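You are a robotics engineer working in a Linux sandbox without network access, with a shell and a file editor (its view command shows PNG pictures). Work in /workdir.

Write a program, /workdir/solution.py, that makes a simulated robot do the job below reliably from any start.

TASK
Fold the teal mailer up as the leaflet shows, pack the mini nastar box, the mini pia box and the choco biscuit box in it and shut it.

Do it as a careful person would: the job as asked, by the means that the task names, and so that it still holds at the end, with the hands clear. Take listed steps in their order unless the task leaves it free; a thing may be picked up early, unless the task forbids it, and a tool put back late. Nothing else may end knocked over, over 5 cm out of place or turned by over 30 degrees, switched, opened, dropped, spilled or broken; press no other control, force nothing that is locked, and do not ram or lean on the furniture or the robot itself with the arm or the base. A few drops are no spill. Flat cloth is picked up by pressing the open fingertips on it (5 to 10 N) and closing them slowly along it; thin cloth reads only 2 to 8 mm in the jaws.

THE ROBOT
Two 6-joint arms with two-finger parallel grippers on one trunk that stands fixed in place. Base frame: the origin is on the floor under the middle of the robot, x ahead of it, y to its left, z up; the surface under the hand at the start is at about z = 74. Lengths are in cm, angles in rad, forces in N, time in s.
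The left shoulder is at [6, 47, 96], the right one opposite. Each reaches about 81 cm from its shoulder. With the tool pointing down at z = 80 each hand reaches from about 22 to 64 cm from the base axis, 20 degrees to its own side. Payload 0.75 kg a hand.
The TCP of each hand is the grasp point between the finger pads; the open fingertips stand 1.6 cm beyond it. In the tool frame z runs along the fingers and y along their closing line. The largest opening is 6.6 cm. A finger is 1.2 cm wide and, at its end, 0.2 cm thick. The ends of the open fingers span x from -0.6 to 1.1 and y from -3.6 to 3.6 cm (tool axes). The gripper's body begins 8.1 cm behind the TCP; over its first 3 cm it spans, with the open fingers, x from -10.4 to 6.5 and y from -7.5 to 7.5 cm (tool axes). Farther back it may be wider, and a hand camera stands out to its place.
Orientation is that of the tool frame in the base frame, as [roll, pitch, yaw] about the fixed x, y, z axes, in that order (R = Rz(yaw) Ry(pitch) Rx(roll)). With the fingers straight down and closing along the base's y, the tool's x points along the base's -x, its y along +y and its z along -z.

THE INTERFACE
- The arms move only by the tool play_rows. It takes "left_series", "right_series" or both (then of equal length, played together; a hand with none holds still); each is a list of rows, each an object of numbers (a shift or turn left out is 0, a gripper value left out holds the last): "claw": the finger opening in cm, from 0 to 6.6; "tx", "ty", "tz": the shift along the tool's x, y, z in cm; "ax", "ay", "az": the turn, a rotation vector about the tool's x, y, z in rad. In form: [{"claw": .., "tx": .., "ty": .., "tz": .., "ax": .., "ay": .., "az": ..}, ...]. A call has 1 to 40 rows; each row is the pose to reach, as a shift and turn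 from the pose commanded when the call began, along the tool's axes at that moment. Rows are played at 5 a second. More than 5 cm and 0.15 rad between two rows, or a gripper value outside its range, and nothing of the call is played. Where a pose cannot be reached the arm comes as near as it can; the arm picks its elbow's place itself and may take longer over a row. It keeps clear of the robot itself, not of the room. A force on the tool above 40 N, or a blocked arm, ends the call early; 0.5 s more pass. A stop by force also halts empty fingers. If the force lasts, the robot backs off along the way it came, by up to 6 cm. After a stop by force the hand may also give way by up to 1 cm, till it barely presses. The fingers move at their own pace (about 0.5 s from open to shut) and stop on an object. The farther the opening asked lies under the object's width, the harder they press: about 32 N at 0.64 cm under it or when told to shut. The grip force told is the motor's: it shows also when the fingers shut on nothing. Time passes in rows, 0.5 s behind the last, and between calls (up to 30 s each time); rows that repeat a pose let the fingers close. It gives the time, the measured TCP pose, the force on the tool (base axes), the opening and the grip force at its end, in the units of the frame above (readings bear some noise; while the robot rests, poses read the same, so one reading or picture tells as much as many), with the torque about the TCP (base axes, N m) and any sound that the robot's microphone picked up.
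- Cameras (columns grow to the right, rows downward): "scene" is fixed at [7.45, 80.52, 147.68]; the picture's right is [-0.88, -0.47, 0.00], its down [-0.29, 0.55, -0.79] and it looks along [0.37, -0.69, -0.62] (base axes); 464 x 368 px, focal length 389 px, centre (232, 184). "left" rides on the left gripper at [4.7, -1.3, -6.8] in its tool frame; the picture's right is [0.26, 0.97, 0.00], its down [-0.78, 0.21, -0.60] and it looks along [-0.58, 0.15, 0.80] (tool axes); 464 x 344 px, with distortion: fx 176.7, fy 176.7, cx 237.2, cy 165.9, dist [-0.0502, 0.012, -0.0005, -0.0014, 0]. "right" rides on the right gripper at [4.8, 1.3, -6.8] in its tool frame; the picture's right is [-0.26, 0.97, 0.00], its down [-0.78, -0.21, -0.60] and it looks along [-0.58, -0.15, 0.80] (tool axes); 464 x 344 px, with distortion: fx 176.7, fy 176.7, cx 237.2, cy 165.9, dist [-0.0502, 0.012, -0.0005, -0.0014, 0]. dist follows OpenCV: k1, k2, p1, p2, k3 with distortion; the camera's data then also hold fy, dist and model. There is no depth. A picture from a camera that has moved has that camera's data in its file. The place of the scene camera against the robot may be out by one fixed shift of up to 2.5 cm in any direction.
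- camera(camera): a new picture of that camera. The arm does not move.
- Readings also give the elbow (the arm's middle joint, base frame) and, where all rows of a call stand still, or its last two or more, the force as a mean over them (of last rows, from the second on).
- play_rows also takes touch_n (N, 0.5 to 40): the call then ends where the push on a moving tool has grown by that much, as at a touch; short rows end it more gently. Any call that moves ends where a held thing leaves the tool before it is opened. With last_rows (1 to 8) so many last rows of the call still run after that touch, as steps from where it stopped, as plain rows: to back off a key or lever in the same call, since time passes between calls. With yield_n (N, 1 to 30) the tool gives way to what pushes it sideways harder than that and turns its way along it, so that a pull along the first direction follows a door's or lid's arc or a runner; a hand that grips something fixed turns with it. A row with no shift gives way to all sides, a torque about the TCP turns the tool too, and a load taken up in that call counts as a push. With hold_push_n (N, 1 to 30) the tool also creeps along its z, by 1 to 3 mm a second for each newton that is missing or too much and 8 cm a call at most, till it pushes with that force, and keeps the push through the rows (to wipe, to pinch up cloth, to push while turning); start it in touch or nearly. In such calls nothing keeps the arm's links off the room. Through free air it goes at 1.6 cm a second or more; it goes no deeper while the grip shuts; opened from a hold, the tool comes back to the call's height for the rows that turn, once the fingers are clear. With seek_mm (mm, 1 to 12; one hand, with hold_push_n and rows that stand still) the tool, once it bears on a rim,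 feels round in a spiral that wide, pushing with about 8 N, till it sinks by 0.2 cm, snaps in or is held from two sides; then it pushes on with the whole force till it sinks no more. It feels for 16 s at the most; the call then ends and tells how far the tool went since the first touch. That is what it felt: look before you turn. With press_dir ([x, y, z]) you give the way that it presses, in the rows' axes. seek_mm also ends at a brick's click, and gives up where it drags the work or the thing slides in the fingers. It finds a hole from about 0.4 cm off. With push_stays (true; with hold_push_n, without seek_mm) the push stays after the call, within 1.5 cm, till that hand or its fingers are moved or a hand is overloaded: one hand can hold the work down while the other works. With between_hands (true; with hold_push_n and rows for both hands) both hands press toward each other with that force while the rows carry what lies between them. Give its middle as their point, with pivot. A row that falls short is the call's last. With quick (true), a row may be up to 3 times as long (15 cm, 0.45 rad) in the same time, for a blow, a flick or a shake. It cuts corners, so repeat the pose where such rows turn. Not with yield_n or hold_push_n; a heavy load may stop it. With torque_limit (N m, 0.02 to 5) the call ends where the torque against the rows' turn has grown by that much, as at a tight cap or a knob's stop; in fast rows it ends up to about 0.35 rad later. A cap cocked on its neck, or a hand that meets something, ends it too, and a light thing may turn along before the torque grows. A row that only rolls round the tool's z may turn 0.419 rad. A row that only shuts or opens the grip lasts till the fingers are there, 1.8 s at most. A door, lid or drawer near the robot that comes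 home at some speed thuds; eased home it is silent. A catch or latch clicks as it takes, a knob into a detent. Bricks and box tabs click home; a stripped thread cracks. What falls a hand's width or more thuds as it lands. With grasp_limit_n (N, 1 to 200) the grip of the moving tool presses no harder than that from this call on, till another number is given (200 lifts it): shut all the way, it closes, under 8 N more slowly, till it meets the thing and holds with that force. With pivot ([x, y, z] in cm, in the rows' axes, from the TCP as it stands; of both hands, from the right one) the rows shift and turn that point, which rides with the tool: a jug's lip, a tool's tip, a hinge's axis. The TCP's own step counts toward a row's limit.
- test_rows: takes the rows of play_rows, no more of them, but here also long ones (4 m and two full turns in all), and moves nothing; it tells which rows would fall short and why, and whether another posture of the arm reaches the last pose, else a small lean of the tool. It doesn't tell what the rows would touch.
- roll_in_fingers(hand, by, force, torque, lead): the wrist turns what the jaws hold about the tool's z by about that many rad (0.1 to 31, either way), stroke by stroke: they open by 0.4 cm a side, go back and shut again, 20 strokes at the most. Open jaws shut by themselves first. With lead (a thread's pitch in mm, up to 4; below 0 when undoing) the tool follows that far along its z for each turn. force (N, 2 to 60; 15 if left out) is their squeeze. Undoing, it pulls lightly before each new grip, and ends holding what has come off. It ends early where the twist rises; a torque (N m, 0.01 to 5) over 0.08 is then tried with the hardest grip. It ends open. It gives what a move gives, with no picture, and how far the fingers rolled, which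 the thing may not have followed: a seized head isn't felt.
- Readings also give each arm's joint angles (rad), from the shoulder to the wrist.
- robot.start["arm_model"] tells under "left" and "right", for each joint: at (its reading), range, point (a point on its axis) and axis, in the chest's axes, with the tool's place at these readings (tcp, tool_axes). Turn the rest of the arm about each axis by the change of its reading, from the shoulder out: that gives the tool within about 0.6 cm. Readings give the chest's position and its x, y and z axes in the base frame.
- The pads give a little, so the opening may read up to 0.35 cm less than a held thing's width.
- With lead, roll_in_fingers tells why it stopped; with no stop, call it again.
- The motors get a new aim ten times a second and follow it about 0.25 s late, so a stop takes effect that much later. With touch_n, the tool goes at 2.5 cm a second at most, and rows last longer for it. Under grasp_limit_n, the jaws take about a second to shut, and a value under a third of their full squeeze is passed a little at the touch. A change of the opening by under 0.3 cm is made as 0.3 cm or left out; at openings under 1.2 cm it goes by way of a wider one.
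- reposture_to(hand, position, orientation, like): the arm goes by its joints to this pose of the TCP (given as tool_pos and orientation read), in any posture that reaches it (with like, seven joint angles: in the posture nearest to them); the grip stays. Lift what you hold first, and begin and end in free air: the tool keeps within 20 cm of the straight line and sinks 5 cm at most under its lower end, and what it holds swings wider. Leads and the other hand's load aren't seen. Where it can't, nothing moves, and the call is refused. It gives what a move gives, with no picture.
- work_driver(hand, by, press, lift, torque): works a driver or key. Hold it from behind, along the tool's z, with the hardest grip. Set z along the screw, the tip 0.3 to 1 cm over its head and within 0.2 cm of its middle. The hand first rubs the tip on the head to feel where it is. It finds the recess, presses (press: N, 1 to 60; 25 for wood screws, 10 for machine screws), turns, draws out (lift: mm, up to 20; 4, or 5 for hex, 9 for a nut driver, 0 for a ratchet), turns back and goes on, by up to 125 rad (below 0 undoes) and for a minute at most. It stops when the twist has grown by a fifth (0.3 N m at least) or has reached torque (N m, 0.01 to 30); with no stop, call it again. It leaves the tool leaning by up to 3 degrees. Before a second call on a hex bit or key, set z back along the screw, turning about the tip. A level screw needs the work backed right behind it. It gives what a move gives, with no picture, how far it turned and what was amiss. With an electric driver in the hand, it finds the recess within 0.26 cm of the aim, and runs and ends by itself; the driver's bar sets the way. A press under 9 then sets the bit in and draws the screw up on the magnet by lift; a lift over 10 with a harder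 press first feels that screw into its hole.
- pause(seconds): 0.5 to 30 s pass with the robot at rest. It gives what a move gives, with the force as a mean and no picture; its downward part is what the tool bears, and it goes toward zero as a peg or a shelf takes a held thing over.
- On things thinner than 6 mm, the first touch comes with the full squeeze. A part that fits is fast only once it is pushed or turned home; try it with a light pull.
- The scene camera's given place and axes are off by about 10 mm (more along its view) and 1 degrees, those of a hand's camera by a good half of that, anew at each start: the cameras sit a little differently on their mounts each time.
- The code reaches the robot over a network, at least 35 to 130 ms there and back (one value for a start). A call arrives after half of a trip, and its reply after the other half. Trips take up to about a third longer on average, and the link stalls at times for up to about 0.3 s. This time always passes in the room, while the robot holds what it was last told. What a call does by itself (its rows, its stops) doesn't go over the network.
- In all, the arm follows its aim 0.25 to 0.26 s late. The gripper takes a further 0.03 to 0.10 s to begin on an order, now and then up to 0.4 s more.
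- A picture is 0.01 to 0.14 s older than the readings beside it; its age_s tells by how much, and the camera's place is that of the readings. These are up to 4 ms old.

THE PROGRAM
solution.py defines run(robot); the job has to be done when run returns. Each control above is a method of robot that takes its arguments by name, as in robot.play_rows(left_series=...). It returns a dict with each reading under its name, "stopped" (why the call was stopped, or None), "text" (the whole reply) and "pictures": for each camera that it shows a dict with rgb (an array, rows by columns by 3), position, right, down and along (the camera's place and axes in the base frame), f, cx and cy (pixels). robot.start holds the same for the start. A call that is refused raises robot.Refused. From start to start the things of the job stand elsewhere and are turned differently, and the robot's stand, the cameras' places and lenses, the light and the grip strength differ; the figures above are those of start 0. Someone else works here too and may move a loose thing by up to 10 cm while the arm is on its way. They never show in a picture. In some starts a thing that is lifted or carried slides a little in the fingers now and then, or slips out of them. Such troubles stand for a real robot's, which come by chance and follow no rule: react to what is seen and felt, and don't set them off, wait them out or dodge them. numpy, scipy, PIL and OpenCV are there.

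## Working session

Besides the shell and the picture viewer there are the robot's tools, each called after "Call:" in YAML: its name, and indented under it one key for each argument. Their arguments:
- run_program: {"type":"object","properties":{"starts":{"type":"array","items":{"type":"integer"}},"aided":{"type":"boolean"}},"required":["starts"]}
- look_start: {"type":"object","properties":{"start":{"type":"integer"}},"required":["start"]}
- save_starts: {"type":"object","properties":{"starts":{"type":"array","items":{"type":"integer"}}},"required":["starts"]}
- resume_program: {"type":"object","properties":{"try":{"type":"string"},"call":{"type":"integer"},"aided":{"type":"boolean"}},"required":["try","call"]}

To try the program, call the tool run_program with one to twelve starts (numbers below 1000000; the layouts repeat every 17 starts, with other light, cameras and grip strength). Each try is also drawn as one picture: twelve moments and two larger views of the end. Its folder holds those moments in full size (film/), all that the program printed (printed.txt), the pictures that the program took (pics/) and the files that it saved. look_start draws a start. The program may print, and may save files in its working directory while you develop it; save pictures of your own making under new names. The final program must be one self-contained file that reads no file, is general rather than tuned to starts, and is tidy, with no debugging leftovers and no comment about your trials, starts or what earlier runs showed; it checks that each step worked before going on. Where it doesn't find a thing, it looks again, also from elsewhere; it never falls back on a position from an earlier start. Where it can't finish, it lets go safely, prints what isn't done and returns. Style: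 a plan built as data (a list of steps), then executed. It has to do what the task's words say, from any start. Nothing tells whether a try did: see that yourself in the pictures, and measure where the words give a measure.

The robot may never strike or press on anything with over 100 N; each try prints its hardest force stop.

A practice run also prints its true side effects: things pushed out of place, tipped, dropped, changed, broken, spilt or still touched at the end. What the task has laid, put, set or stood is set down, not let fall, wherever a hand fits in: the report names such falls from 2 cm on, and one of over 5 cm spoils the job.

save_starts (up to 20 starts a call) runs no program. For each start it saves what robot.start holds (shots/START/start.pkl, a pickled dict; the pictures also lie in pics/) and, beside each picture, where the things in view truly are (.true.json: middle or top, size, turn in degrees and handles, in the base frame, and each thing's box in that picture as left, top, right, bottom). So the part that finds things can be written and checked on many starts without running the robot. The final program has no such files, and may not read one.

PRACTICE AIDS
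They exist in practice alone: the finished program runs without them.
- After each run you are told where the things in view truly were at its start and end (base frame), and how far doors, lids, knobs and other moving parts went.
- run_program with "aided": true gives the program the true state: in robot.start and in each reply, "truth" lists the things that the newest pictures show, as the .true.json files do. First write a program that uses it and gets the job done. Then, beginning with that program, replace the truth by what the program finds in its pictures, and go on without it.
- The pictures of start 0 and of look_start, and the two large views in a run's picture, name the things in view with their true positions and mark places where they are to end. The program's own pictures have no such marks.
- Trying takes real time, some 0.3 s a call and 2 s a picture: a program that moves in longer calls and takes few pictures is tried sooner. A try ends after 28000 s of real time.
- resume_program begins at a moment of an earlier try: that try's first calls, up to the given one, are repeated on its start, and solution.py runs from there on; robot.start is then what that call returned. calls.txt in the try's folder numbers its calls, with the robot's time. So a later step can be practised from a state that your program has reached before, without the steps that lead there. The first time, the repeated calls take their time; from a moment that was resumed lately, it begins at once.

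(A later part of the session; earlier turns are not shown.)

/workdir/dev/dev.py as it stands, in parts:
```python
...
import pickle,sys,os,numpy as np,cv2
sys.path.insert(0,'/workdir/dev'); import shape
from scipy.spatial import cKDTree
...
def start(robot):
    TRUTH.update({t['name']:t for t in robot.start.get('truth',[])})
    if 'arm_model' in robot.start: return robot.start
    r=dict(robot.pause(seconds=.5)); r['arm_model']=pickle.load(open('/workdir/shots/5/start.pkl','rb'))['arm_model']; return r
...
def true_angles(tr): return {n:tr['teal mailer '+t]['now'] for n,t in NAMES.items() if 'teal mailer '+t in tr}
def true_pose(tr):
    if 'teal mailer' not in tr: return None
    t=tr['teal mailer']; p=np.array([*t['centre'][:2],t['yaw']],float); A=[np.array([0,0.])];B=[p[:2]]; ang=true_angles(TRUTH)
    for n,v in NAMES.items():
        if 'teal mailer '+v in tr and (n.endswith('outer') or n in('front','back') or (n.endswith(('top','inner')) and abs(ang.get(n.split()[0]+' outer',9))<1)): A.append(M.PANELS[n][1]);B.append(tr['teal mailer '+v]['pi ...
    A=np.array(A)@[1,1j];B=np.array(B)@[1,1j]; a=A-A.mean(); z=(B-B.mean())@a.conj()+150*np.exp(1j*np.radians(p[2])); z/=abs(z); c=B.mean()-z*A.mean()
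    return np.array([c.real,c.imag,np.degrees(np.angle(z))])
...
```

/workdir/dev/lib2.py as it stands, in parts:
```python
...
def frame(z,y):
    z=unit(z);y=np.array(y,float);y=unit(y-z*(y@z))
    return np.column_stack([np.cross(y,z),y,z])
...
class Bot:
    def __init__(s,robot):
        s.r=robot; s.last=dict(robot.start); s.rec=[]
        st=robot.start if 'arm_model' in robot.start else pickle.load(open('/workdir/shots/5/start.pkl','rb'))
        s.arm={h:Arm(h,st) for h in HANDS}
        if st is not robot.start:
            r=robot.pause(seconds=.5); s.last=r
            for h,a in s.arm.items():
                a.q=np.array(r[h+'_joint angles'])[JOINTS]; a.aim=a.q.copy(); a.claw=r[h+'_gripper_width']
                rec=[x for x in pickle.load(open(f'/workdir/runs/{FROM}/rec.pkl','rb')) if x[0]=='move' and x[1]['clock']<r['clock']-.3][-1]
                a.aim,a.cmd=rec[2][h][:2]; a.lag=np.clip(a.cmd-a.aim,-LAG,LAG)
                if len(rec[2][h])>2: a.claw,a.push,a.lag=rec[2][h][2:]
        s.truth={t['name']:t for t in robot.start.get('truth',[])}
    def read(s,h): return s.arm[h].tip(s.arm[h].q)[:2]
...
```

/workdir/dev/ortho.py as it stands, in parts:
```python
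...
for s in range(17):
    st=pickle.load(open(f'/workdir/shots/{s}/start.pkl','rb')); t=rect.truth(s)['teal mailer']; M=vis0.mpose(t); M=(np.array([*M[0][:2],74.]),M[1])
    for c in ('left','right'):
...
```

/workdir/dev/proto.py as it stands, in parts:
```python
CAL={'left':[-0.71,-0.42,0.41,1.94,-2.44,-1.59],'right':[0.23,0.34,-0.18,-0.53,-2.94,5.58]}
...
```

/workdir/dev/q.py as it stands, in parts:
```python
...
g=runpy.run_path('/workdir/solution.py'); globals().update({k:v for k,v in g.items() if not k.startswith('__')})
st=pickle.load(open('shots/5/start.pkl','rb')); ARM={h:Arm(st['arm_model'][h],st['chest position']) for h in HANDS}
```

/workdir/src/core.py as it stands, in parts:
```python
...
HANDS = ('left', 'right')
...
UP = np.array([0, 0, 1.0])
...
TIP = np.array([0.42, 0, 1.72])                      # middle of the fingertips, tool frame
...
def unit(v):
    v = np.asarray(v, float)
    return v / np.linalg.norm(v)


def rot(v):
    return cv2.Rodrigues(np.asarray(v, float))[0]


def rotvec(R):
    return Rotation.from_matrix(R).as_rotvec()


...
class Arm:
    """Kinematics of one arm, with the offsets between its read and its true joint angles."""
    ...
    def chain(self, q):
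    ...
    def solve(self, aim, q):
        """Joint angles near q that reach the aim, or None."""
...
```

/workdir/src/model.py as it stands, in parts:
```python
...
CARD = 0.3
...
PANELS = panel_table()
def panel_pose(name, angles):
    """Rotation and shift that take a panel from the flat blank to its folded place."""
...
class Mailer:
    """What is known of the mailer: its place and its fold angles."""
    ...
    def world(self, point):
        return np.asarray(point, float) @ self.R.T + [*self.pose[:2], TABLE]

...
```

```bash
cd /workdir; cat > src/vision.py <<'E'


# Seeing. The outline of the folded panels is laid over a picture and drawn to the edges of the teal card in it.
NAMES = list(PANELS)
HINGED = NAMES[1:]


def outline_samples(step=0.45):
    """Points along the outline of every panel: panel, place in the blank, outward normal, whether the edge is cut."""
    rows = []
    for index, (name, (parent, _, _, outline)) in enumerate(PANELS.items()):
        corners = np.array(outline, float)
        joined = [np.float32(o) for n, (p, _, _, o) in PANELS.items() if p == name or n == parent]
        for a, b in zip(corners, np.roll(corners, -1, axis=0)):
            length, along = np.linalg.norm(b - a), unit(b - a)
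            normal = np.array([along[1], -along[0]])
            normal *= np.sign(normal @ (a - corners.mean(axis=0)))
            for t in np.linspace(0.25, length - 0.25, max(1, int(length / step))):
                point = a + t * along
                cut = all(cv2.pointPolygonTest(o, tuple(point + 0.15 * normal), False) < 0 for o in joined)
                notch = name == 'front' or name.endswith('inner')
                if not (cut and notch and min(abs(point)) < 1.3):
                    rows.append([index, *point, CARD / 2, *normal, 0, cut])
    rows = np.array(rows)
    return rows[:, 0].astype(int), rows[:, 1:4], rows[:, 4:7], rows[:, 7] > 0


def half_planes(outline):
    corners = np.array(outline, float)
    along = np.roll(corners, -1, axis=0) - corners
    normals = np.c_[along[:, 1], -along[:, 0]] / np.linalg.norm(along, axis=1)[:, None]
    normals *= np.sign(((corners - corners.mean(axis=0)) * normals).sum(axis=1))[:, None]
    return normals, (normals * corners).sum(axis=1)


EDGE_PANEL, EDGE_POINT, EDGE_NORMAL, EDGE_CUT = outline_samples()
BOUNDS = [half_planes(outline) for _, _, _, outline in PANELS.values()]


def lineage(name):
    return [name] + lineage(PANELS[name][0]) if PANELS[name][0] else []


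MOVED_BY = np.array([[hinge in lineage(name) for hinge in HINGED] for name in NAMES])


class Shape:
    """The panels of the mailer in the base frame."""

    def __init__(self, box):
        poses = [panel_pose(name, box.angles) for name in NAMES]
        self.R = np.array([box.R @ R for R, _ in poses])
        self.t = box.world([t for _, t in poses])
        self.axes = np.array([R @ PANELS[name][2] for name, R in zip(HINGED, self.R[1:])])
        self.pivots = np.array([R @ [*PANELS[name][1], CARD / 2] for name, R in zip(HINGED, self.R[1:])]) + self.t[1:]

    def first_hit(self, origin, rays, margin=0.0):
        """For each ray, the multiple of its length at which it meets a panel, and which one that is."""
        hits = np.full((len(NAMES), len(rays)), np.inf)
        for hit, R, t, (normals, limits) in zip(hits, self.R, self.t, BOUNDS):
            start, way = (origin - t) @ R, rays @ R
            depth = (CARD / 2 - start[2]) / np.where(np.abs(way[:, 2]) < 1e-9, 1e-9, way[:, 2])
            inside = ((start[:2] + depth[:, None] * way[:, :2]) @ normals.T < limits + margin).all(axis=1)
            hit[inside & (depth > 0)] = depth[inside & (depth > 0)]
        return hits.min(axis=0), hits.argmin(axis=0)


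class View:
    """A picture, and where its camera is believed to have been."""

    def __init__(self, picture):
        self.f = np.array([picture['f'], picture.get('fy', picture['f'])])
        self.centre = np.array([picture['cx'], picture['cy']])
        self.dist = np.array(picture.get('dist', np.zeros(5)), float)
        self.p = np.array(picture['position'], float)
        self.R = Rotation.from_matrix(np.column_stack([picture[k] for k in ('right', 'down', 'along')])).as_matrix()
        self.rgb = cv2.GaussianBlur(np.float32(picture['rgb']), (0, 0), 0.6)
        red, green, blue = self.rgb.transpose(2, 0, 1)
        self.teal = (green - red) / (green + red + 16)
        self.size = np.array(red.shape[::-1])

    def project(self, points):
        local = (points - self.p) @ self.R
        x, y = np.moveaxis(local[..., :2] / np.maximum(local[..., 2:], 0.01), -1, 0)
        k1, k2, p1, p2, k3 = self.dist
        r = np.minimum(x * x + y * y, 6)
        gain = 1 + k1 * r + k2 * r ** 2 + k3 * r ** 3
        x, y = x * gain + 2 * p1 * x * y + p2 * (r + 2 * x * x), y * gain + p1 * (r + 2 * y * y) + 2 * p2 * x * y
        return np.stack([x, y], axis=-1) * self.f + self.centre

    def rays(self, pixels):
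        matrix = np.array([[self.f[0], 0, self.centre[0]], [0, self.f[1], self.centre[1]], [0, 0, 1]])
        flat = cv2.undistortPoints(np.array(pixels, float).reshape(-1, 1, 2), matrix, self.dist)[:, 0]
        return np.c_[flat, np.ones(len(flat))] @ self.R.T

    def within(self, pixels, margin=4):
        return ((pixels > margin) & (pixels < self.size - 1 - margin)).all(axis=-1)

    def sample(self, image, pixels):
        return map_coordinates(image, [pixels[..., 1], pixels[..., 0]], order=1, mode='nearest')

    def expected_edges(self, shape):
        """Where the teal ends, against the room or the brown cut edge: samples, points, pixels, normals, thinness."""
        R = shape.R[EDGE_PANEL]
        points = np.einsum('nij,nj->ni', R, EDGE_POINT) + shape.t[EDGE_PANEL]
        out, sight = np.einsum('nij,nj->ni', R, EDGE_NORMAL), self.p - points
        face = R[:, :, 2] * np.sign((R[:, :, 2] * sight).sum(axis=1))[:, None] * CARD / 2
        pixels = self.project(points + face)
        along = self.project(points + face + 0.05 * np.cross(R[:, :, 2], out)) - pixels
        normals = np.c_[along[:, 1], -along[:, 0]] / (np.linalg.norm(along, axis=1)[:, None] + 1e-9)
        normals *= np.sign(((self.project(points + face + 0.05 * out) - pixels) * normals).sum(axis=1))[:, None]
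        band = ((self.project(points - face) - pixels) * normals).sum(axis=1)
        depth, panel = shape.first_hit(self.p, -sight - 0.1 * out)
        seen = (panel == EDGE_PANEL) | ((1 - depth) * np.linalg.norm(sight, axis=1) < 0.2)
        seen &= self.within(pixels) & (-sight @ self.R[:, 2] > 4) & (np.linalg.norm(along, axis=1) > 0.06)
        index = np.flatnonzero(seen)
        if not len(index):
            return index, points[index], pixels[index], normals[index], index > 0
        beyond = pixels[index] + normals[index] * (np.maximum(band[index], 0)[:, None] + 2.5)
        backed = np.isfinite(shape.first_hit(self.p, self.rays(beyond), 0.1)[0])
        wide = np.isfinite(shape.first_hit(self.p, self.rays(pixels[index] - 2.5 * normals[index]), 0.1)[0])
        thin = backed & (band[index] < 3)
        keep = wide & (~backed | EDGE_CUT[index] & (band[index] > 0.7))
        index, thin = index[keep], thin[keep]
        lift = np.where(thin, 0, np.where(EDGE_CUT[index] | (band[index] < 0), 1, -0.7))
        points = points[index] + lift[:, None] * face[index]
        return index, points, self.project(points), normals[index], thin

    def find_edges(self, pixels, normals, thin, reach):
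        """How far along its normal each expected edge truly lies, in pixels; NaN where none is found."""
        steps = np.arange(-np.ceil(reach.max()) - 3, np.ceil(reach.max()) + 3.1, 0.5)
        lines = pixels[:, None] + normals[:, None] * steps[:, None]
        teal, red, green = (self.sample(image, lines) for image in (self.teal, self.rgb[..., 0], self.rgb[..., 1]))
        warm = red - green

        def at(values, shift):
            return values[:, 6 + shift:values.shape[1] - 6 + shift]

        solid = (at(red, 5) > 70) | (at(warm, 4) > 0.12 * at(red, 4) + 2)
        step = (at(warm, 1) - at(warm, -1)) * ((at(teal, -5) > 0.18) & (at(teal, 4) < 0.1) & solid)
        ridge = np.minimum(at(red, 0) - at(red, -5), at(red, 0) - at(red, 5)) * (np.minimum(at(teal, -5), at(teal, 5)) > 0.15)
        ridge = (ridge > 6) * (at(red, 0) - (at(red, -3) + at(red, 3)) / 2)
        score = np.where(thin[:, None], ridge, step)
        distance = np.abs(steps[6:-6]) / reach[:, None]
        best = (np.minimum(score, 12 + 0.2 * score) * (1.6 - distance) * (distance <= 1)).argmax(axis=1)
        rows, best = np.arange(len(best)), np.clip(best, 2, score.shape[1] - 3)
        best += np.argmax([score[rows, best + k] for k in (-1, 0, 1)], axis=0) - 1
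        before, peak, after = (score[rows, best + k] for k in (-1, 0, 1))
        offsets = steps[6:-6][best] + np.clip(0.25 * (before - after) / np.minimum(before - 2 * peak + after, -1e-6), -0.3, 0.3)
        return np.where((peak > 3) & self.within(pixels + normals * offsets[:, None]), offsets, np.nan)

    def gradients(self, points, normals):
        """Pixels that each point moves along its normal for a shift of 1 cm along x, y and z."""
        pixels = self.project(points)
        return np.stack([((self.project(points + 0.01 * e) - pixels) * normals).sum(axis=1) for e in np.eye(3)], axis=1) * 100
E
cat > dev/v.py <<'E'
import sys,pickle,glob,os,time,numpy as np
os.chdir('/workdir'); sys.path[:0]=['/workdir','/workdir/dev']; import dev,shape
exec(''.join(open(f'src/{n}.py').read() for n in ('core','model','vision')+(('track',) if os.path.exists('src/track.py') else ())))
import types; dev.M=types.SimpleNamespace(**globals())
def arms(s):
    st=pickle.load(open(f'shots/{s}/start.pkl','rb')); A={h:Arm(st['arm_model'][h],st['chest position']) for h in HANDS}
    return st,A
def recs(*ns):
    out=[]
    for n in ns:
        for i,r in enumerate(pickle.load(open(glob.glob(f'runs/{n:03d}_*')[0]+'/rec.pkl','rb'))): r['id']=f'{n}.{i}'; out.append(r)
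    return out
def truebox(r):
    dev.TRUTH.update(r['truth']); p=dev.true_pose(r['truth'])
    if p is None: return None
    b=Mailer(*p); b.angles.update(r['box'][1]); b.angles.update(dev.true_angles(r['truth'])); return b
def overlay(pic,view,box,sc=2,reach=3,text=''):
    im=cv2.resize(pic['rgb'],None,fx=sc,fy=sc,interpolation=cv2.INTER_CUBIC)[...,::-1].copy()
    idx,P,px,n,thin=view.expected_edges(Shape(box))
    if len(idx):
        e=view.find_edges(px,n,thin,np.full(len(idx),reach))
        for (x,y),t,k in zip(px,thin,e): cv2.circle(im,(int((x+.5)*sc),int((y+.5)*sc)),1,(0,0,255) if np.isnan(k) else (0,255,255) if t else (255,0,0),-1)
    cv2.putText(im,text,(4,16),0,.55,(0,0,0),3); cv2.putText(im,text,(4,16),0,.55,(255,255,255),1); return im
def sheet(ims,cols,name='m.png',scale=1):
    h=max(i.shape[0] for i in ims); w=max(i.shape[1] for i in ims); S=np.zeros((h*-(-len(ims)//cols),w*cols,3),np.uint8)
    for k,i in enumerate(ims): S[k//cols*h:k//cols*h+i.shape[0],k%cols*w:k%cols*w+i.shape[1]]=i
    cv2.imwrite(name,cv2.resize(S,None,fx=scale,fy=scale,interpolation=cv2.INTER_AREA))
E
cat > dev/b1.py <<'E'
exec(open('/workdir/dev/v.py').read())
st,A=arms(5); CAL={'left':[-0.71,-0.42,0.41,1.94,-2.44,-1.59],'right':[0.23,0.34,-0.18,-0.53,-2.94,5.58]}
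out=[]
for r in recs(21,22,23,24,25,26,27,29,33,34,35,37):
    h=r['cam']; b=truebox(r)
    if h=='scene' or b is None or not r['box']: continue
    a=A[h]; v=View(r['pic']); q=r['q'][h]; p,R=a.chain(q)[:2]; mp,mR=R.T@(v.p-p),R.T@v.R
    p,R=a.chain(q+np.radians(CAL[h]))[:2]; v.p,v.R=p+R@mp-[.76,0,0],R@mR; S=Shape(b); p0,R0=v.p.copy(),v.R.copy(); x=np.zeros(6); t0=time.time()
    for reach in (14,10,7,5,3,2.5,2):
        idx,P,px,n,thin=v.expected_edges(S)
        if len(idx)<10: break
        e=v.find_edges(px,n,thin,np.full(len(idx),reach)); g=np.isfinite(e); G=v.gradients(P[g],n[g]); J=-np.c_[G,np.cross(P[g]-v.p,G)]; e=e[g]
        Pr=np.diag([2,2,2,900,900,900.]); d=np.zeros(6)
        for _ in range(5):
            w=1/(1+((e-J@d)/(reach/4))**2); H=J.T@(J*w[:,None]); d=np.linalg.solve(H+Pr,J.T@(w*e)-Pr@x)
        x+=d; v.p,v.R=p0+x[:3],rot(x[3:])@R0
    else: out.append(dict(r=r,view=v,box=b,idx=idx[g],P=P[g],n=n[g],E=px[g]+n[g]*e[:,None],res=e-J@d,thin=thin[g],x=x,N=len(idx),mount=(mp,mR),t=time.time()-t0))
print(len(out),np.mean([o['t'] for o in out]),np.percentile([np.median(np.abs(o['res'])) for o in out if len(o['res'])],[10,50,90]),np.percentile([len(o['res'])/o['N'] for o in out],[10,50,90]))
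pickle.dump([{k:v for k,v in o.items() if k not in('view','box','r')}|dict(id=o['r']['id'],tag=o['r']['tag'],cam=o['r']['cam'],q=o['r']['q'][o['r']['cam']],pic={k:v if k!='rgb' else v[:2,:2] for k,v in o['r']['pic'].items()},pose=o['box'].pose) for o in out],open('/tmp/obs.pkl','wb'))
sel=[o for o in out if o['r']['id'][:2] in('35','37')][1::3][:9]
sheet([overlay(o['r']['pic'],o['view'],o['box'],text=o['r']['id']+o['r']['tag']+str(o['x'][:3].round(1))) for o in sel],3,scale=.6)
E
python3 dev/b1.py
```

```text
173 0.030886954654847955 [0.1  0.19 0.3 ] [0.31 0.56 0.76]
```

View /workdir/m.png

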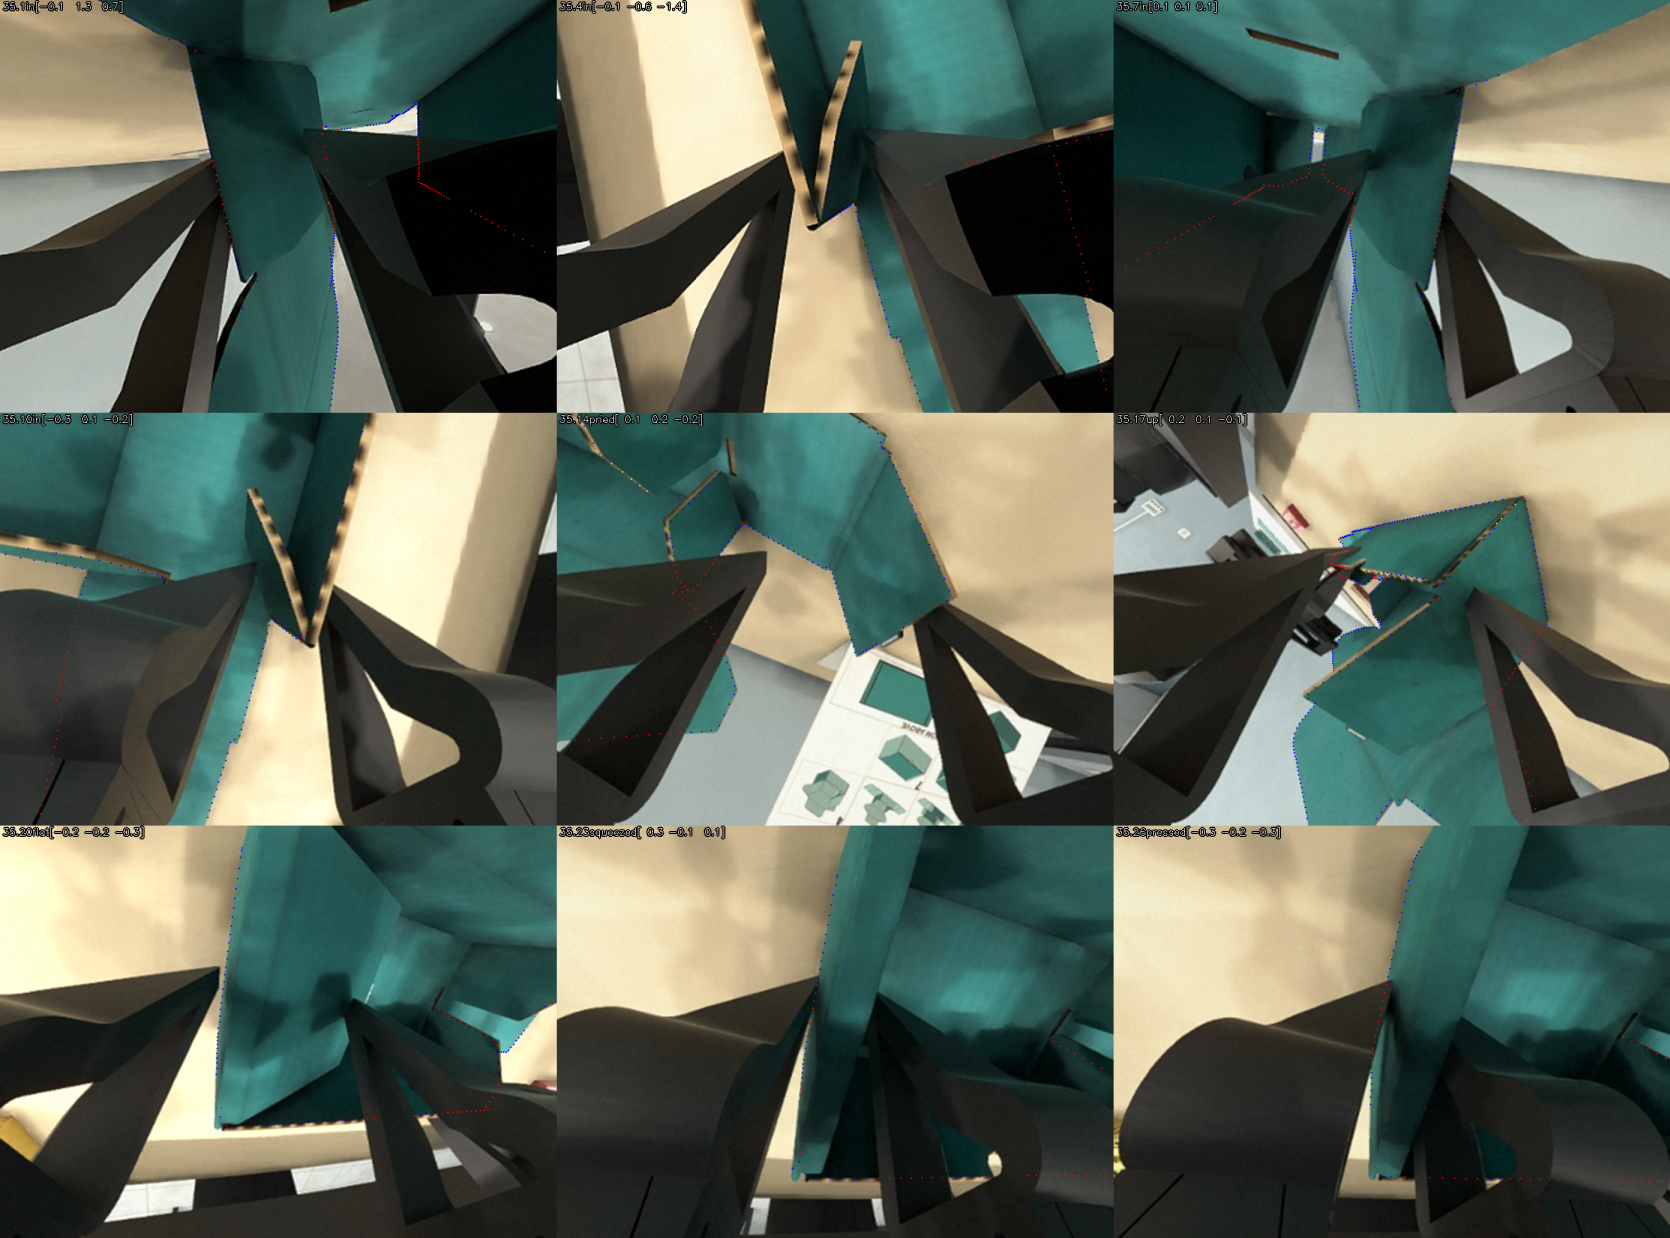

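```bash
cd /workdir; cat > dev/b2.py <<'E'
exec(open('/workdir/dev/v.py').read())
st,A=arms(5); O=pickle.load(open('/tmp/obs.pkl','rb')); O=[o for o in O if len(o['res'])>40]
for o in O: o['v']=View(o['pic']); k=np.abs(o['res'])<.8; [o.__setitem__(n,o[n][k]) for n in('P','n','E')]
def grav(a,q):
    p,R,ax,pt=a.chain(q); ms=[(2,(pt[1]+pt[2])/2,1.0),(3,(pt[2]+pt[3])/2,.7),(4,pt[4],.6),(6,p-R[:,2]*11,.9)]
    return np.array([sum(m*9.8*np.cross(c-pt[j],-UP)@ax[j]/100 for k,c,m in ms if j<k) for j in range(6)])
for o in O: o['g']=grav(A[o['cam']],o['q'])
def cam(o,X):
    h=o['cam']; x=X[:12] if h=='left' else X[12:24]; g=X[24:]
    p,R=A[h].chain(o['q']+x[:6]+g[3:9]*o['g']+g[9:15]*np.tanh(o['g']*3))[:2]; v=o['v']; v.p=p+R@(o['mount'][0]+x[6:9])+g[:3]; v.R=R@rot(x[9:12])@o['mount'][1]; return v,p+R@TIP+g[:3]
def lin(o):
    v=o['v']; e=((o['E']-v.project(o['P']))*o['n']).sum(1); G=v.gradients(o['P'],o['n']); return e,G
# reduce each picture to a 6-dof pose measurement with information
for o in O:
    X=np.zeros(39); X[:6]=np.radians([-0.71,-0.42,0.41,1.94,-2.44,-1.59]); X[12:18]=np.radians([0.23,0.34,-0.18,-0.53,-2.94,5.58]); X[24]=-.76
    v,tip=cam(o,X); v.p=v.p+o['x'][:3]; v.R=rot(o['x'][3:])@v.R; e,G=lin(o); J=-np.c_[G,np.cross(o['P']-v.p,G)]
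    H=J.T@J/(.5**2*max(1,len(e)/25))+1e-6*np.eye(6); o['C0']=np.linalg.inv(H); o['meas']=(v.p.copy(),v.R.copy())
    o['L']=np.linalg.cholesky(np.linalg.inv(o['C0']+np.diag([.1]*3+[.005]*3)**2)).T
free=[o for o in O if o['tag'] in('free','under','sync')]
def diff(o,X):
    v,tip=cam(o,X); return np.r_[o['meas'][0]-v.p,rotvec(o['meas'][1]@v.R.T)],tip-v.p
for name,ws,wg,wb in(('plain',1e3,1e5,1e5),('shift',.1,1e5,1e5),('sag',1e3,30,1e5),('sag+shift',.1,30,1e5),('sag+play',1e3,30,30)):
    W=np.r_[np.tile([15]*6+[2]*3+[100]*3,2),[ws]*3,[wg]*6,[wb]*6]
    r=least_squares(lambda X:np.concatenate([o['L']@diff(o,X)[0] for o in free]+[X*W]),np.zeros(39),loss='soft_l1',x_scale=.01,max_nfev=12); X=r.x
    print(name,len(free),'cost',r.cost.round(),'L',np.degrees(X[:6]).round(1),X[6:9],'R',np.degrees(X[12:18]).round(1),X[18:21],'\n   shift',X[24:27],'sag',np.degrees(X[27:33]),'play',np.degrees(X[33:]))
    if name in('sag','sag+play'):
      T={}
      for o in O:
        d,arm=diff(o,X); Pr=np.diag([.5]*3+[.02]*3)**2; d=Pr@np.linalg.solve(Pr+o['C0'],d); T.setdefault(o['tag'],[]).append(d[:3]+np.cross(d[3:],arm))
      print('   tip rms',' '.join(f'{k}({len(t)}):{np.sqrt((np.array(t)**2).mean(0)).round(2)}' for k,t in T.items() if len(t)>3 or k in('over','held')))
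E
time python3 dev/b2.py
```

```text
plain 86 cost 460.0 L [-0.2 -0.9  1.5  2.4 -2.6 -3.1] [-0.06  0.05  0.02] R [ 0.9  0.3  0.6 -0.2 -3.3 10.7] [-0.52 -0.06  0.27] 
   shift [-0. -0. -0.] sag [ 0.  0.  0.  0. -0. -0.] play [ 0. -0.  0.  0. -0. -0.]
shift 86 cost 448.0 L [-0.2 -1.   1.4  2.3 -2.6 -3. ] [-0.06  0.05  0.01] R [ 0.8  0.2  0.6 -0.3 -3.2 10.6] [-0.51 -0.06  0.26] 
   shift [-0.07 -0.   -0.12] sag [-0.  0.  0.  0. -0. -0.] play [ 0. -0.  0.  0. -0. -0.]
sag 86 cost 290.0 L [-0.2 -1.3  1.6  2.3 -2.8 -2.2] [-0.09  0.18  0.14] R [ 0.9 -1.   1.2 -0.6 -3.4  1.5] [-1.    0.32  0.96] 
   shift [-0.  0. -0.] sag [ 0.    0.03  0.03  0.29 -0.23 -0.03] play [ 0. -0.  0.  0.  0. -0.]
   tip rms sync(33):[0.15 0.15 0.08] free(40):[0.22 0.14 0.16] under(13):[0.17 0.18 0.14] up(14):[0.15 0.23 0.14] pried(17):[0.09 0.12 0.07] down(13):[0.19 0.26 0.22] in(12):[0.13 0.1  0.26] held(1):[0.29 0.25 1.05] over(1):[0.   0.46 0.17]
sag+shift 86 cost 205.0 L [-0.5 -0.3  0.1  2.  -2.3 -2.2] [-0.15  0.13  0.02] R [ 0.2 -0.4  0.4 -0.6 -3.1  5.8] [-0.98  0.01  0.85] 
   shift [-0.7   0.21 -0.2 ] sag [ 0.   -0.    0.05  0.41 -0.03 -0.05] play [ 0. -0.  0.  0.  0. -0.]
sag+play 86 cost 455.0 L [-0.1 -0.7  0.3  2.  -3.  -3.5] [-0.02  0.04  0.01] R [ 0.9  0.4 -0.6 -0.5 -3.5 11. ] [-0.48 -0.05  0.24] 
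   shift [-0.  0. -0.] sag [-0.   -0.    0.4  -4.53 -1.47 -0.02] play [ 0.   -0.2  -0.17  1.96  0.29 -0.06]
   tip rms sync(33):[0.12 0.32 0.07] free(40):[0.33 0.33 0.27] under(13):[0.3  0.17 0.22] up(14):[0.26 0.25 0.22] pried(17):[0.28 0.26 0.1 ] down(13):[0.27 0.29 0.4 ] in(12):[0.23 0.32 0.4 ] held(1):[0.1  0.09 0.79] over(1):[0.06 0.1  0.12]
real	0m27.640s
user	0m33.406s
sys	0m0.076s
```

```bash
cd /workdir; python3 - <<'E'
s=open('dev/b2.py').read()
a=s.index("for name,ws,wg,wb")
s=s[:a]+'''
X0=np.zeros(39); X0[:6]=np.radians([-0.71,-0.42,0.41,1.94,-2.44,-1.59]); X0[12:18]=np.radians([0.23,0.34,-0.18,-0.53,-2.94,5.58])
for o in O:
    d=diff(o,X0)[0]; o['d']=d; o['J']=np.array([(diff(o,X0+1e-4*e)[0]-d)/1e-4 for e in np.eye(39)]).T
for name,ws,wg,wb in(('plain',1e3,1e5,1e5),('shift',.1,1e5,1e5),('sag',1e3,30,1e5),('sag+play',1e3,30,30),('all',.1,30,30)):
    W=np.r_[np.tile([15]*6+[2]*3+[100]*3,2),[ws]*3,[wg]*6,[wb]*6]; x=np.zeros(39)
    for it in range(30):
        H=np.diag(W**2); b=-W**2*X0; c=0
        for o in free:
            J=o['L']@o['J']; r=o['L']@o['d']; m=((r+J@x)**2).sum(); w=1/(1+m/8) if it else 1; H=H+w*J.T@J; b=b-w*J.T@r; c+=8*np.log(1+m/8)
        x=np.linalg.solve(H,b)
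    X=X0+x
    print(name,'cost',round(c),'L',np.degrees(X[:6]).round(1),X[6:9],'R',np.degrees(X[12:18]).round(1),X[18:21],'\\n   shift',X[24:27],'sag',np.degrees(X[27:33]),'play',np.degrees(X[33:]))
    T={}
    for o in O:
        d,arm=diff(o,X); Pr=np.diag([.5]*3+[.02]*3)**2; d=Pr@np.linalg.solve(Pr+o['C0'],d); o['e']=np.r_[d[:3]+np.cross(d[3:],arm),np.degrees(d[3:])]; T.setdefault(o['tag'],[]).append(o['e'][:3])
    print('   tip rms',' '.join(f'{k}:{np.sqrt((np.array(t)**2).mean(0)).round(2)}' for k,t in T.items() if k in('over','held','free','sync','up')))
for o in sorted(O,key=lambda o:-np.linalg.norm(o['e'][:3]))[:8]: print(o['id'],o['cam'],o['tag'],len(o['P']),o['e'],o['q'].round(1))
'''
open('dev/b2.py','w').write(s)
E
python3 dev/b2.py
```

```text
plain cost 476 L [-0.2 -1.2  1.7  2.3 -2.7 -2.5] [-0.1   0.15  0.17] R [ 1.1 -0.4  1.1 -0.7 -3.4  5.1] [-0.99  0.22  0.81] 
   shift [-0. -0. -0.] sag [ 0.  0.  0.  0.  0. -0.] play [ 0. -0.  0.  0.  0. -0.]
   tip rms sync:[0.06 0.12 0.08] free:[0.19 0.15 0.18] up:[0.1  0.22 0.15] held:[0.25 0.24 1.05] over:[0.18 0.4  0.02]
shift cost 291 L [-0.7  0.1 -0.2  1.9 -2.3 -2.4] [-0.18  0.13  0.06] R [ 0.1  0.1 -0.  -0.7 -3.   4.1] [-1.08  0.25  0.89] 
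   shift [-1.    0.17  0.01] sag [ 0. -0.  0.  0.  0. -0.] play [ 0.  0. -0.  0.  0. -0.]
   tip rms sync:[0.04 0.15 0.09] free:[0.15 0.11 0.13] up:[0.06 0.12 0.1 ] held:[0.05 0.16 1.16] over:[0.14 0.42 0.21]
sag cost 457 L [-0.1 -1.5  1.4  2.3 -2.7 -2.3] [-0.08  0.16  0.19] R [ 1.1 -0.9  0.8 -0.7 -3.4  5.1] [-0.99  0.23  0.88] 
   shift [-0.  0. -0.] sag [ 0.    0.03  0.08  0.84  0.33 -0.03] play [ 0. -0.  0.  0.  0. -0.]
   tip rms sync:[0.05 0.12 0.07] free:[0.18 0.15 0.2 ] up:[0.08 0.21 0.16] held:[0.16 0.21 0.89] over:[0.15 0.46 0.05]
sag+play cost 447 L [-0.2 -1.1  1.   2.3 -2.8 -2.3] [-0.07  0.17  0.19] R [ 1.1 -0.5  0.4 -0.8 -3.5  5.1] [-0.99  0.22  0.88] 
   shift [-0. -0. -0.] sag [ 0.    0.04  0.09 -1.47 -1.68 -0.03] play [ 0.   -0.42  0.36  1.01  1.   -0.09]
   tip rms sync:[0.05 0.11 0.07] free:[0.19 0.15 0.17] up:[0.08 0.22 0.14] held:[0.26 0.23 1.02] over:[0.24 0.51 0.21]
all cost 275 L [-0.7  0.3 -0.3  1.9 -2.3 -2.4] [-0.17  0.14  0.06] R [ 0.1  0.2 -0.1 -0.7 -3.   4.1] [-1.07  0.24  0.93] 
   shift [-1.01  0.16  0.06] sag [ 0.   -0.02  0.05 -0.54 -2.08 -0.03] play [ 0.    0.11 -0.11  0.4   1.15 -0.1 ]
   tip rms sync:[0.05 0.13 0.08] free:[0.15 0.1  0.11] up:[0.06 0.13 0.11] held:[0.07 0.17 1.19] over:[0.19 0.5  0.37]
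37.0 right held 67 [-0.07 -0.17 -1.19  2.19  0.27  1.82] [ 0.4  1.1  1.1  1.5  1.4 -1.4]
29.2 right down 90 [-0.42 -0.92 -0.39  0.23  0.76 -1.94] [ 0.6  0.8  1.9  2.2  0.9 -2.8]
27.13 right free 142 [-0.54  0.24  0.3   1.09 -3.52  0.12] [ 0.3  1.   1.3  1.3  1.6 -2.1]
37.1 right over 67 [ 0.19 -0.5  -0.37  0.11  0.6  -0.03] [ 0.6  0.8  1.9  2.   1.2 -2.8]
33.7 right free 146 [-0.45  0.23  0.36  0.52 -2.6   0.22] [ 0.3  1.   1.2  1.3  1.6 -2.2]
37.4 right under 77 [ 0.08 -0.45 -0.39  0.86  0.87  0.6 ] [ 1.1  0.6  1.6 -0.1  0.8 -0.5]
34.14 left in 49 [-0.15  0.27 -0.51  0.86 -1.1   0.  ] [0.8 0.6 1.9 1.1 0.5 1.4]
29.5 right down 46 [-0.13 -0.3  -0.3   0.22 -0.36  0.28] [0.8 0.6 1.9 1.1 0.5 1.2]
```

```bash
cd /workdir; python3 - <<'E'
s=open('dev/b1.py').read()
s=s.replace("CAL={'left':[-0.71,-0.42,0.41,1.94,-2.44,-1.59],'right':[0.23,0.34,-0.18,-0.53,-2.94,5.58]}","XX=pickle.load(open('/tmp/X.pkl','rb'))")
s=s.replace("p,R=a.chain(q+np.radians(CAL[h]))[:2]; v.p,v.R=p+R@mp-[.76,0,0],R@mR;","x=XX[:12] if h=='left' else XX[12:24]; p,R=a.chain(q+x[:6])[:2]; v.p,v.R=p+R@(mp+x[6:9])+XX[24:27],R@rot(x[9:12])@mR;")
s=s.replace("(14,10,7,5,3,2.5,2)","(9,7,5,3,2.5,2)").replace("np.diag([2,2,2,900,900,900.])","np.diag([6,6,6,3000,3000,3000.])").replace("x=x,N=","x=x,meas=(v.p,v.R),N=")
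s=s[:s.index('sel=')]+"""sel=[o for o in out if o['r']['id'] in sys.argv]
if sel: sheet([overlay(o['r']['pic'],o['view'],o['box'],text=o['r']['id']+o['r']['tag']+str(o['x'][:3].round(1))) for o in sel],3,scale=.5)
"""
open('dev/b1.py','w').write(s)
s=open('dev/b2.py').read()
s=s.replace("v.p=v.p+o['x'][:3]; v.R=rot(o['x'][3:])@v.R;","v.p,v.R=o.get('meas',(v.p+o['x'][:3],rot(o['x'][3:])@v.R));")
s=s.replace("    T={}\n","    if name=='shift': pickle.dump(X,open('/tmp/X.pkl','wb'))\n    T={}\n").replace("('plain',1e3,1e5,1e5),","").replace("('sag',1e3,30,1e5),('sag+play',1e3,30,30),","('sag',.1,30,1e5),")
open('dev/b2.py','w').write(s)
E
python3 dev/b2.py >/dev/null; python3 dev/b1.py 37.0 37.1 29.2; python3 dev/b2.py
```

```text
173 0.027088249349869746 [0.1  0.18 0.3 ] [0.32 0.57 0.76]
shift cost 227 L [-0.8  0.2 -0.2  1.9 -2.3 -2.5] [-0.18  0.14  0.07] R [ 0.   0.2 -0.1 -0.6 -3.   4. ] [-1.12  0.24  0.94] 
   shift [-1.06  0.17  0.07] sag [ 0. -0.  0.  0.  0. -0.] play [ 0.  0. -0.  0.  0. -0.]
   tip rms sync:[0.04 0.09 0.05] free:[0.14 0.1  0.12] up:[0.05 0.09 0.09] held:[0.38 0.06 0.73] over:[0.17 0.43 0.23]
sag cost 223 L [-0.8  0.5 -0.5  1.9 -2.3 -2.5] [-0.18  0.14  0.08] R [ 0.   0.5 -0.3 -0.6 -3.   4. ] [-1.12  0.24  0.97] 
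   shift [-1.09  0.17  0.12] sag [ 0.   -0.02  0.04  0.25  0.13 -0.03] play [ 0.  0. -0.  0.  0. -0.]
   tip rms sync:[0.04 0.09 0.05] free:[0.14 0.1  0.12] up:[0.05 0.09 0.09] held:[0.41 0.06 0.73] over:[0.15 0.45 0.22]
all cost 216 L [-0.8  0.3 -0.3  1.9 -2.3 -2.5] [-0.17  0.15  0.08] R [ 0.   0.3 -0.2 -0.7 -3.   4. ] [-1.12  0.24  0.97] 
   shift [-1.09  0.16  0.12] sag [ 0.   -0.02  0.05 -0.23 -1.72 -0.04] play [ 0.    0.16 -0.14  0.21  0.92 -0.11]
   tip rms sync:[0.04 0.08 0.05] free:[0.14 0.09 0.1 ] up:[0.05 0.09 0.09] held:[0.39 0.06 0.75] over:[0.21 0.49 0.37]
37.0 right held 71 [ 0.39  0.06 -0.75  1.58 -0.22  2.38] [ 0.4  1.1  1.1  1.5  1.4 -1.4]
37.1 right over 66 [ 0.21 -0.49 -0.37  0.1   0.58  0.07] [ 0.6  0.8  1.9  2.   1.2 -2.8]
27.13 right free 142 [-0.5   0.25  0.29  0.95 -3.44  0.13] [ 0.3  1.   1.3  1.3  1.6 -2.1]
33.7 right free 146 [-0.4   0.23  0.34  0.42 -2.55  0.22] [ 0.3  1.   1.2  1.3  1.6 -2.2]
34.14 left in 49 [-0.12  0.24 -0.42  0.7  -0.93 -0.01] [0.8 0.6 1.9 1.1 0.5 1.4]
37.4 right under 72 [ 0.12 -0.12 -0.38  0.63  0.68  0.36] [ 1.1  0.6  1.6 -0.1  0.8 -0.5]
37.2 right free 140 [ 0.4  -0.06 -0.04 -0.84  2.99  0.5 ] [ 0.2  0.8  1.6  1.5  1.5 -1.8]
29.5 right down 48 [-0.1  -0.28 -0.25  0.19 -0.35  0.32] [0.8 0.6 1.9 1.1 0.5 1.2]
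```

View /workdir/m.png

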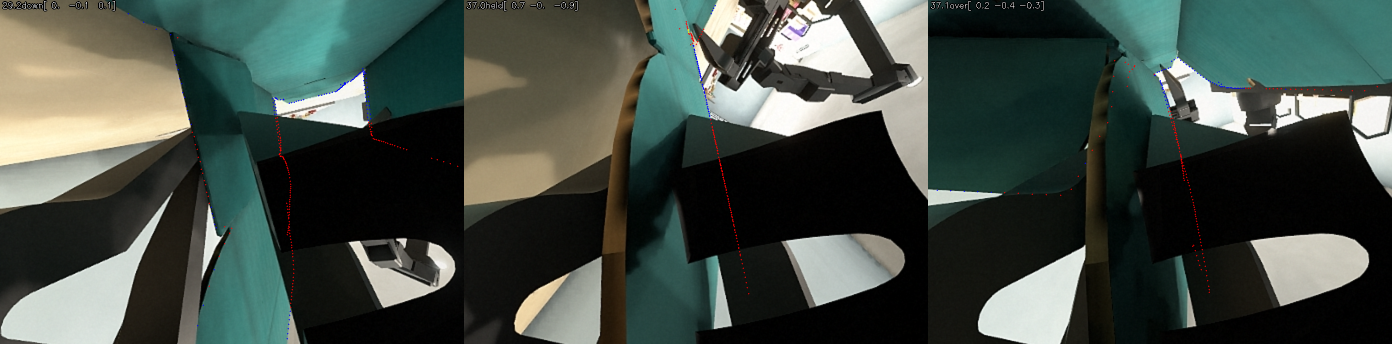

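```bash
cd /workdir; python3 - <<'E'
exec(open('/workdir/dev/v.py').read())
st,A=arms(5); X=pickle.load(open('/tmp/X.pkl','rb'))
for r in recs(37)[:3]:
    b=truebox(r); a=A['right']; a.offsets=X[12:18]; p,R=a.tip(r['q']['right'])[:2]; p=b.local(p+X[24:27]); Rl,t=panel_pose('lid',b.angles)
    print(r['tag'],b.pose,b.angles['back'],b.angles['lid'],(p-t)@Rl,np.degrees(rotvec(Rl.T@b.R.T@R)),[ (k[12:],v['now'],v['pivot']) for k,v in r['truth'].items() if k.endswith(('r lid','back wall'))])
E
```

```text
held [ 37.27  -0.2  -87.83] 43.9 -0.1 [ 6.01 15.09  0.1 ] [ 75.44 -57.94 -58.49] [('lid', -0.1, [47.5, 0.2, 79.2]), ('back wall', 43.9, [42.2, 0.0, 74.2])]
over [ 37.07  -0.26 -88.58] 160.8 -72.4 [ 6.1  15.04  0.22] [ 72.79 -58.77 -59.22] [('lid', -72.4, [35.1, -0.3, 76.6]), ('back wall', 160.8, [42.0, -0.1, 74.1])]
free [ 37.08  -0.27 -88.55] 88.0 -37.12 [15.72 17.55  0.18] [ 77.54 -56.09 -60.67] [('back wall', 88.0, [42.0, -0.1, 74.2])]
```

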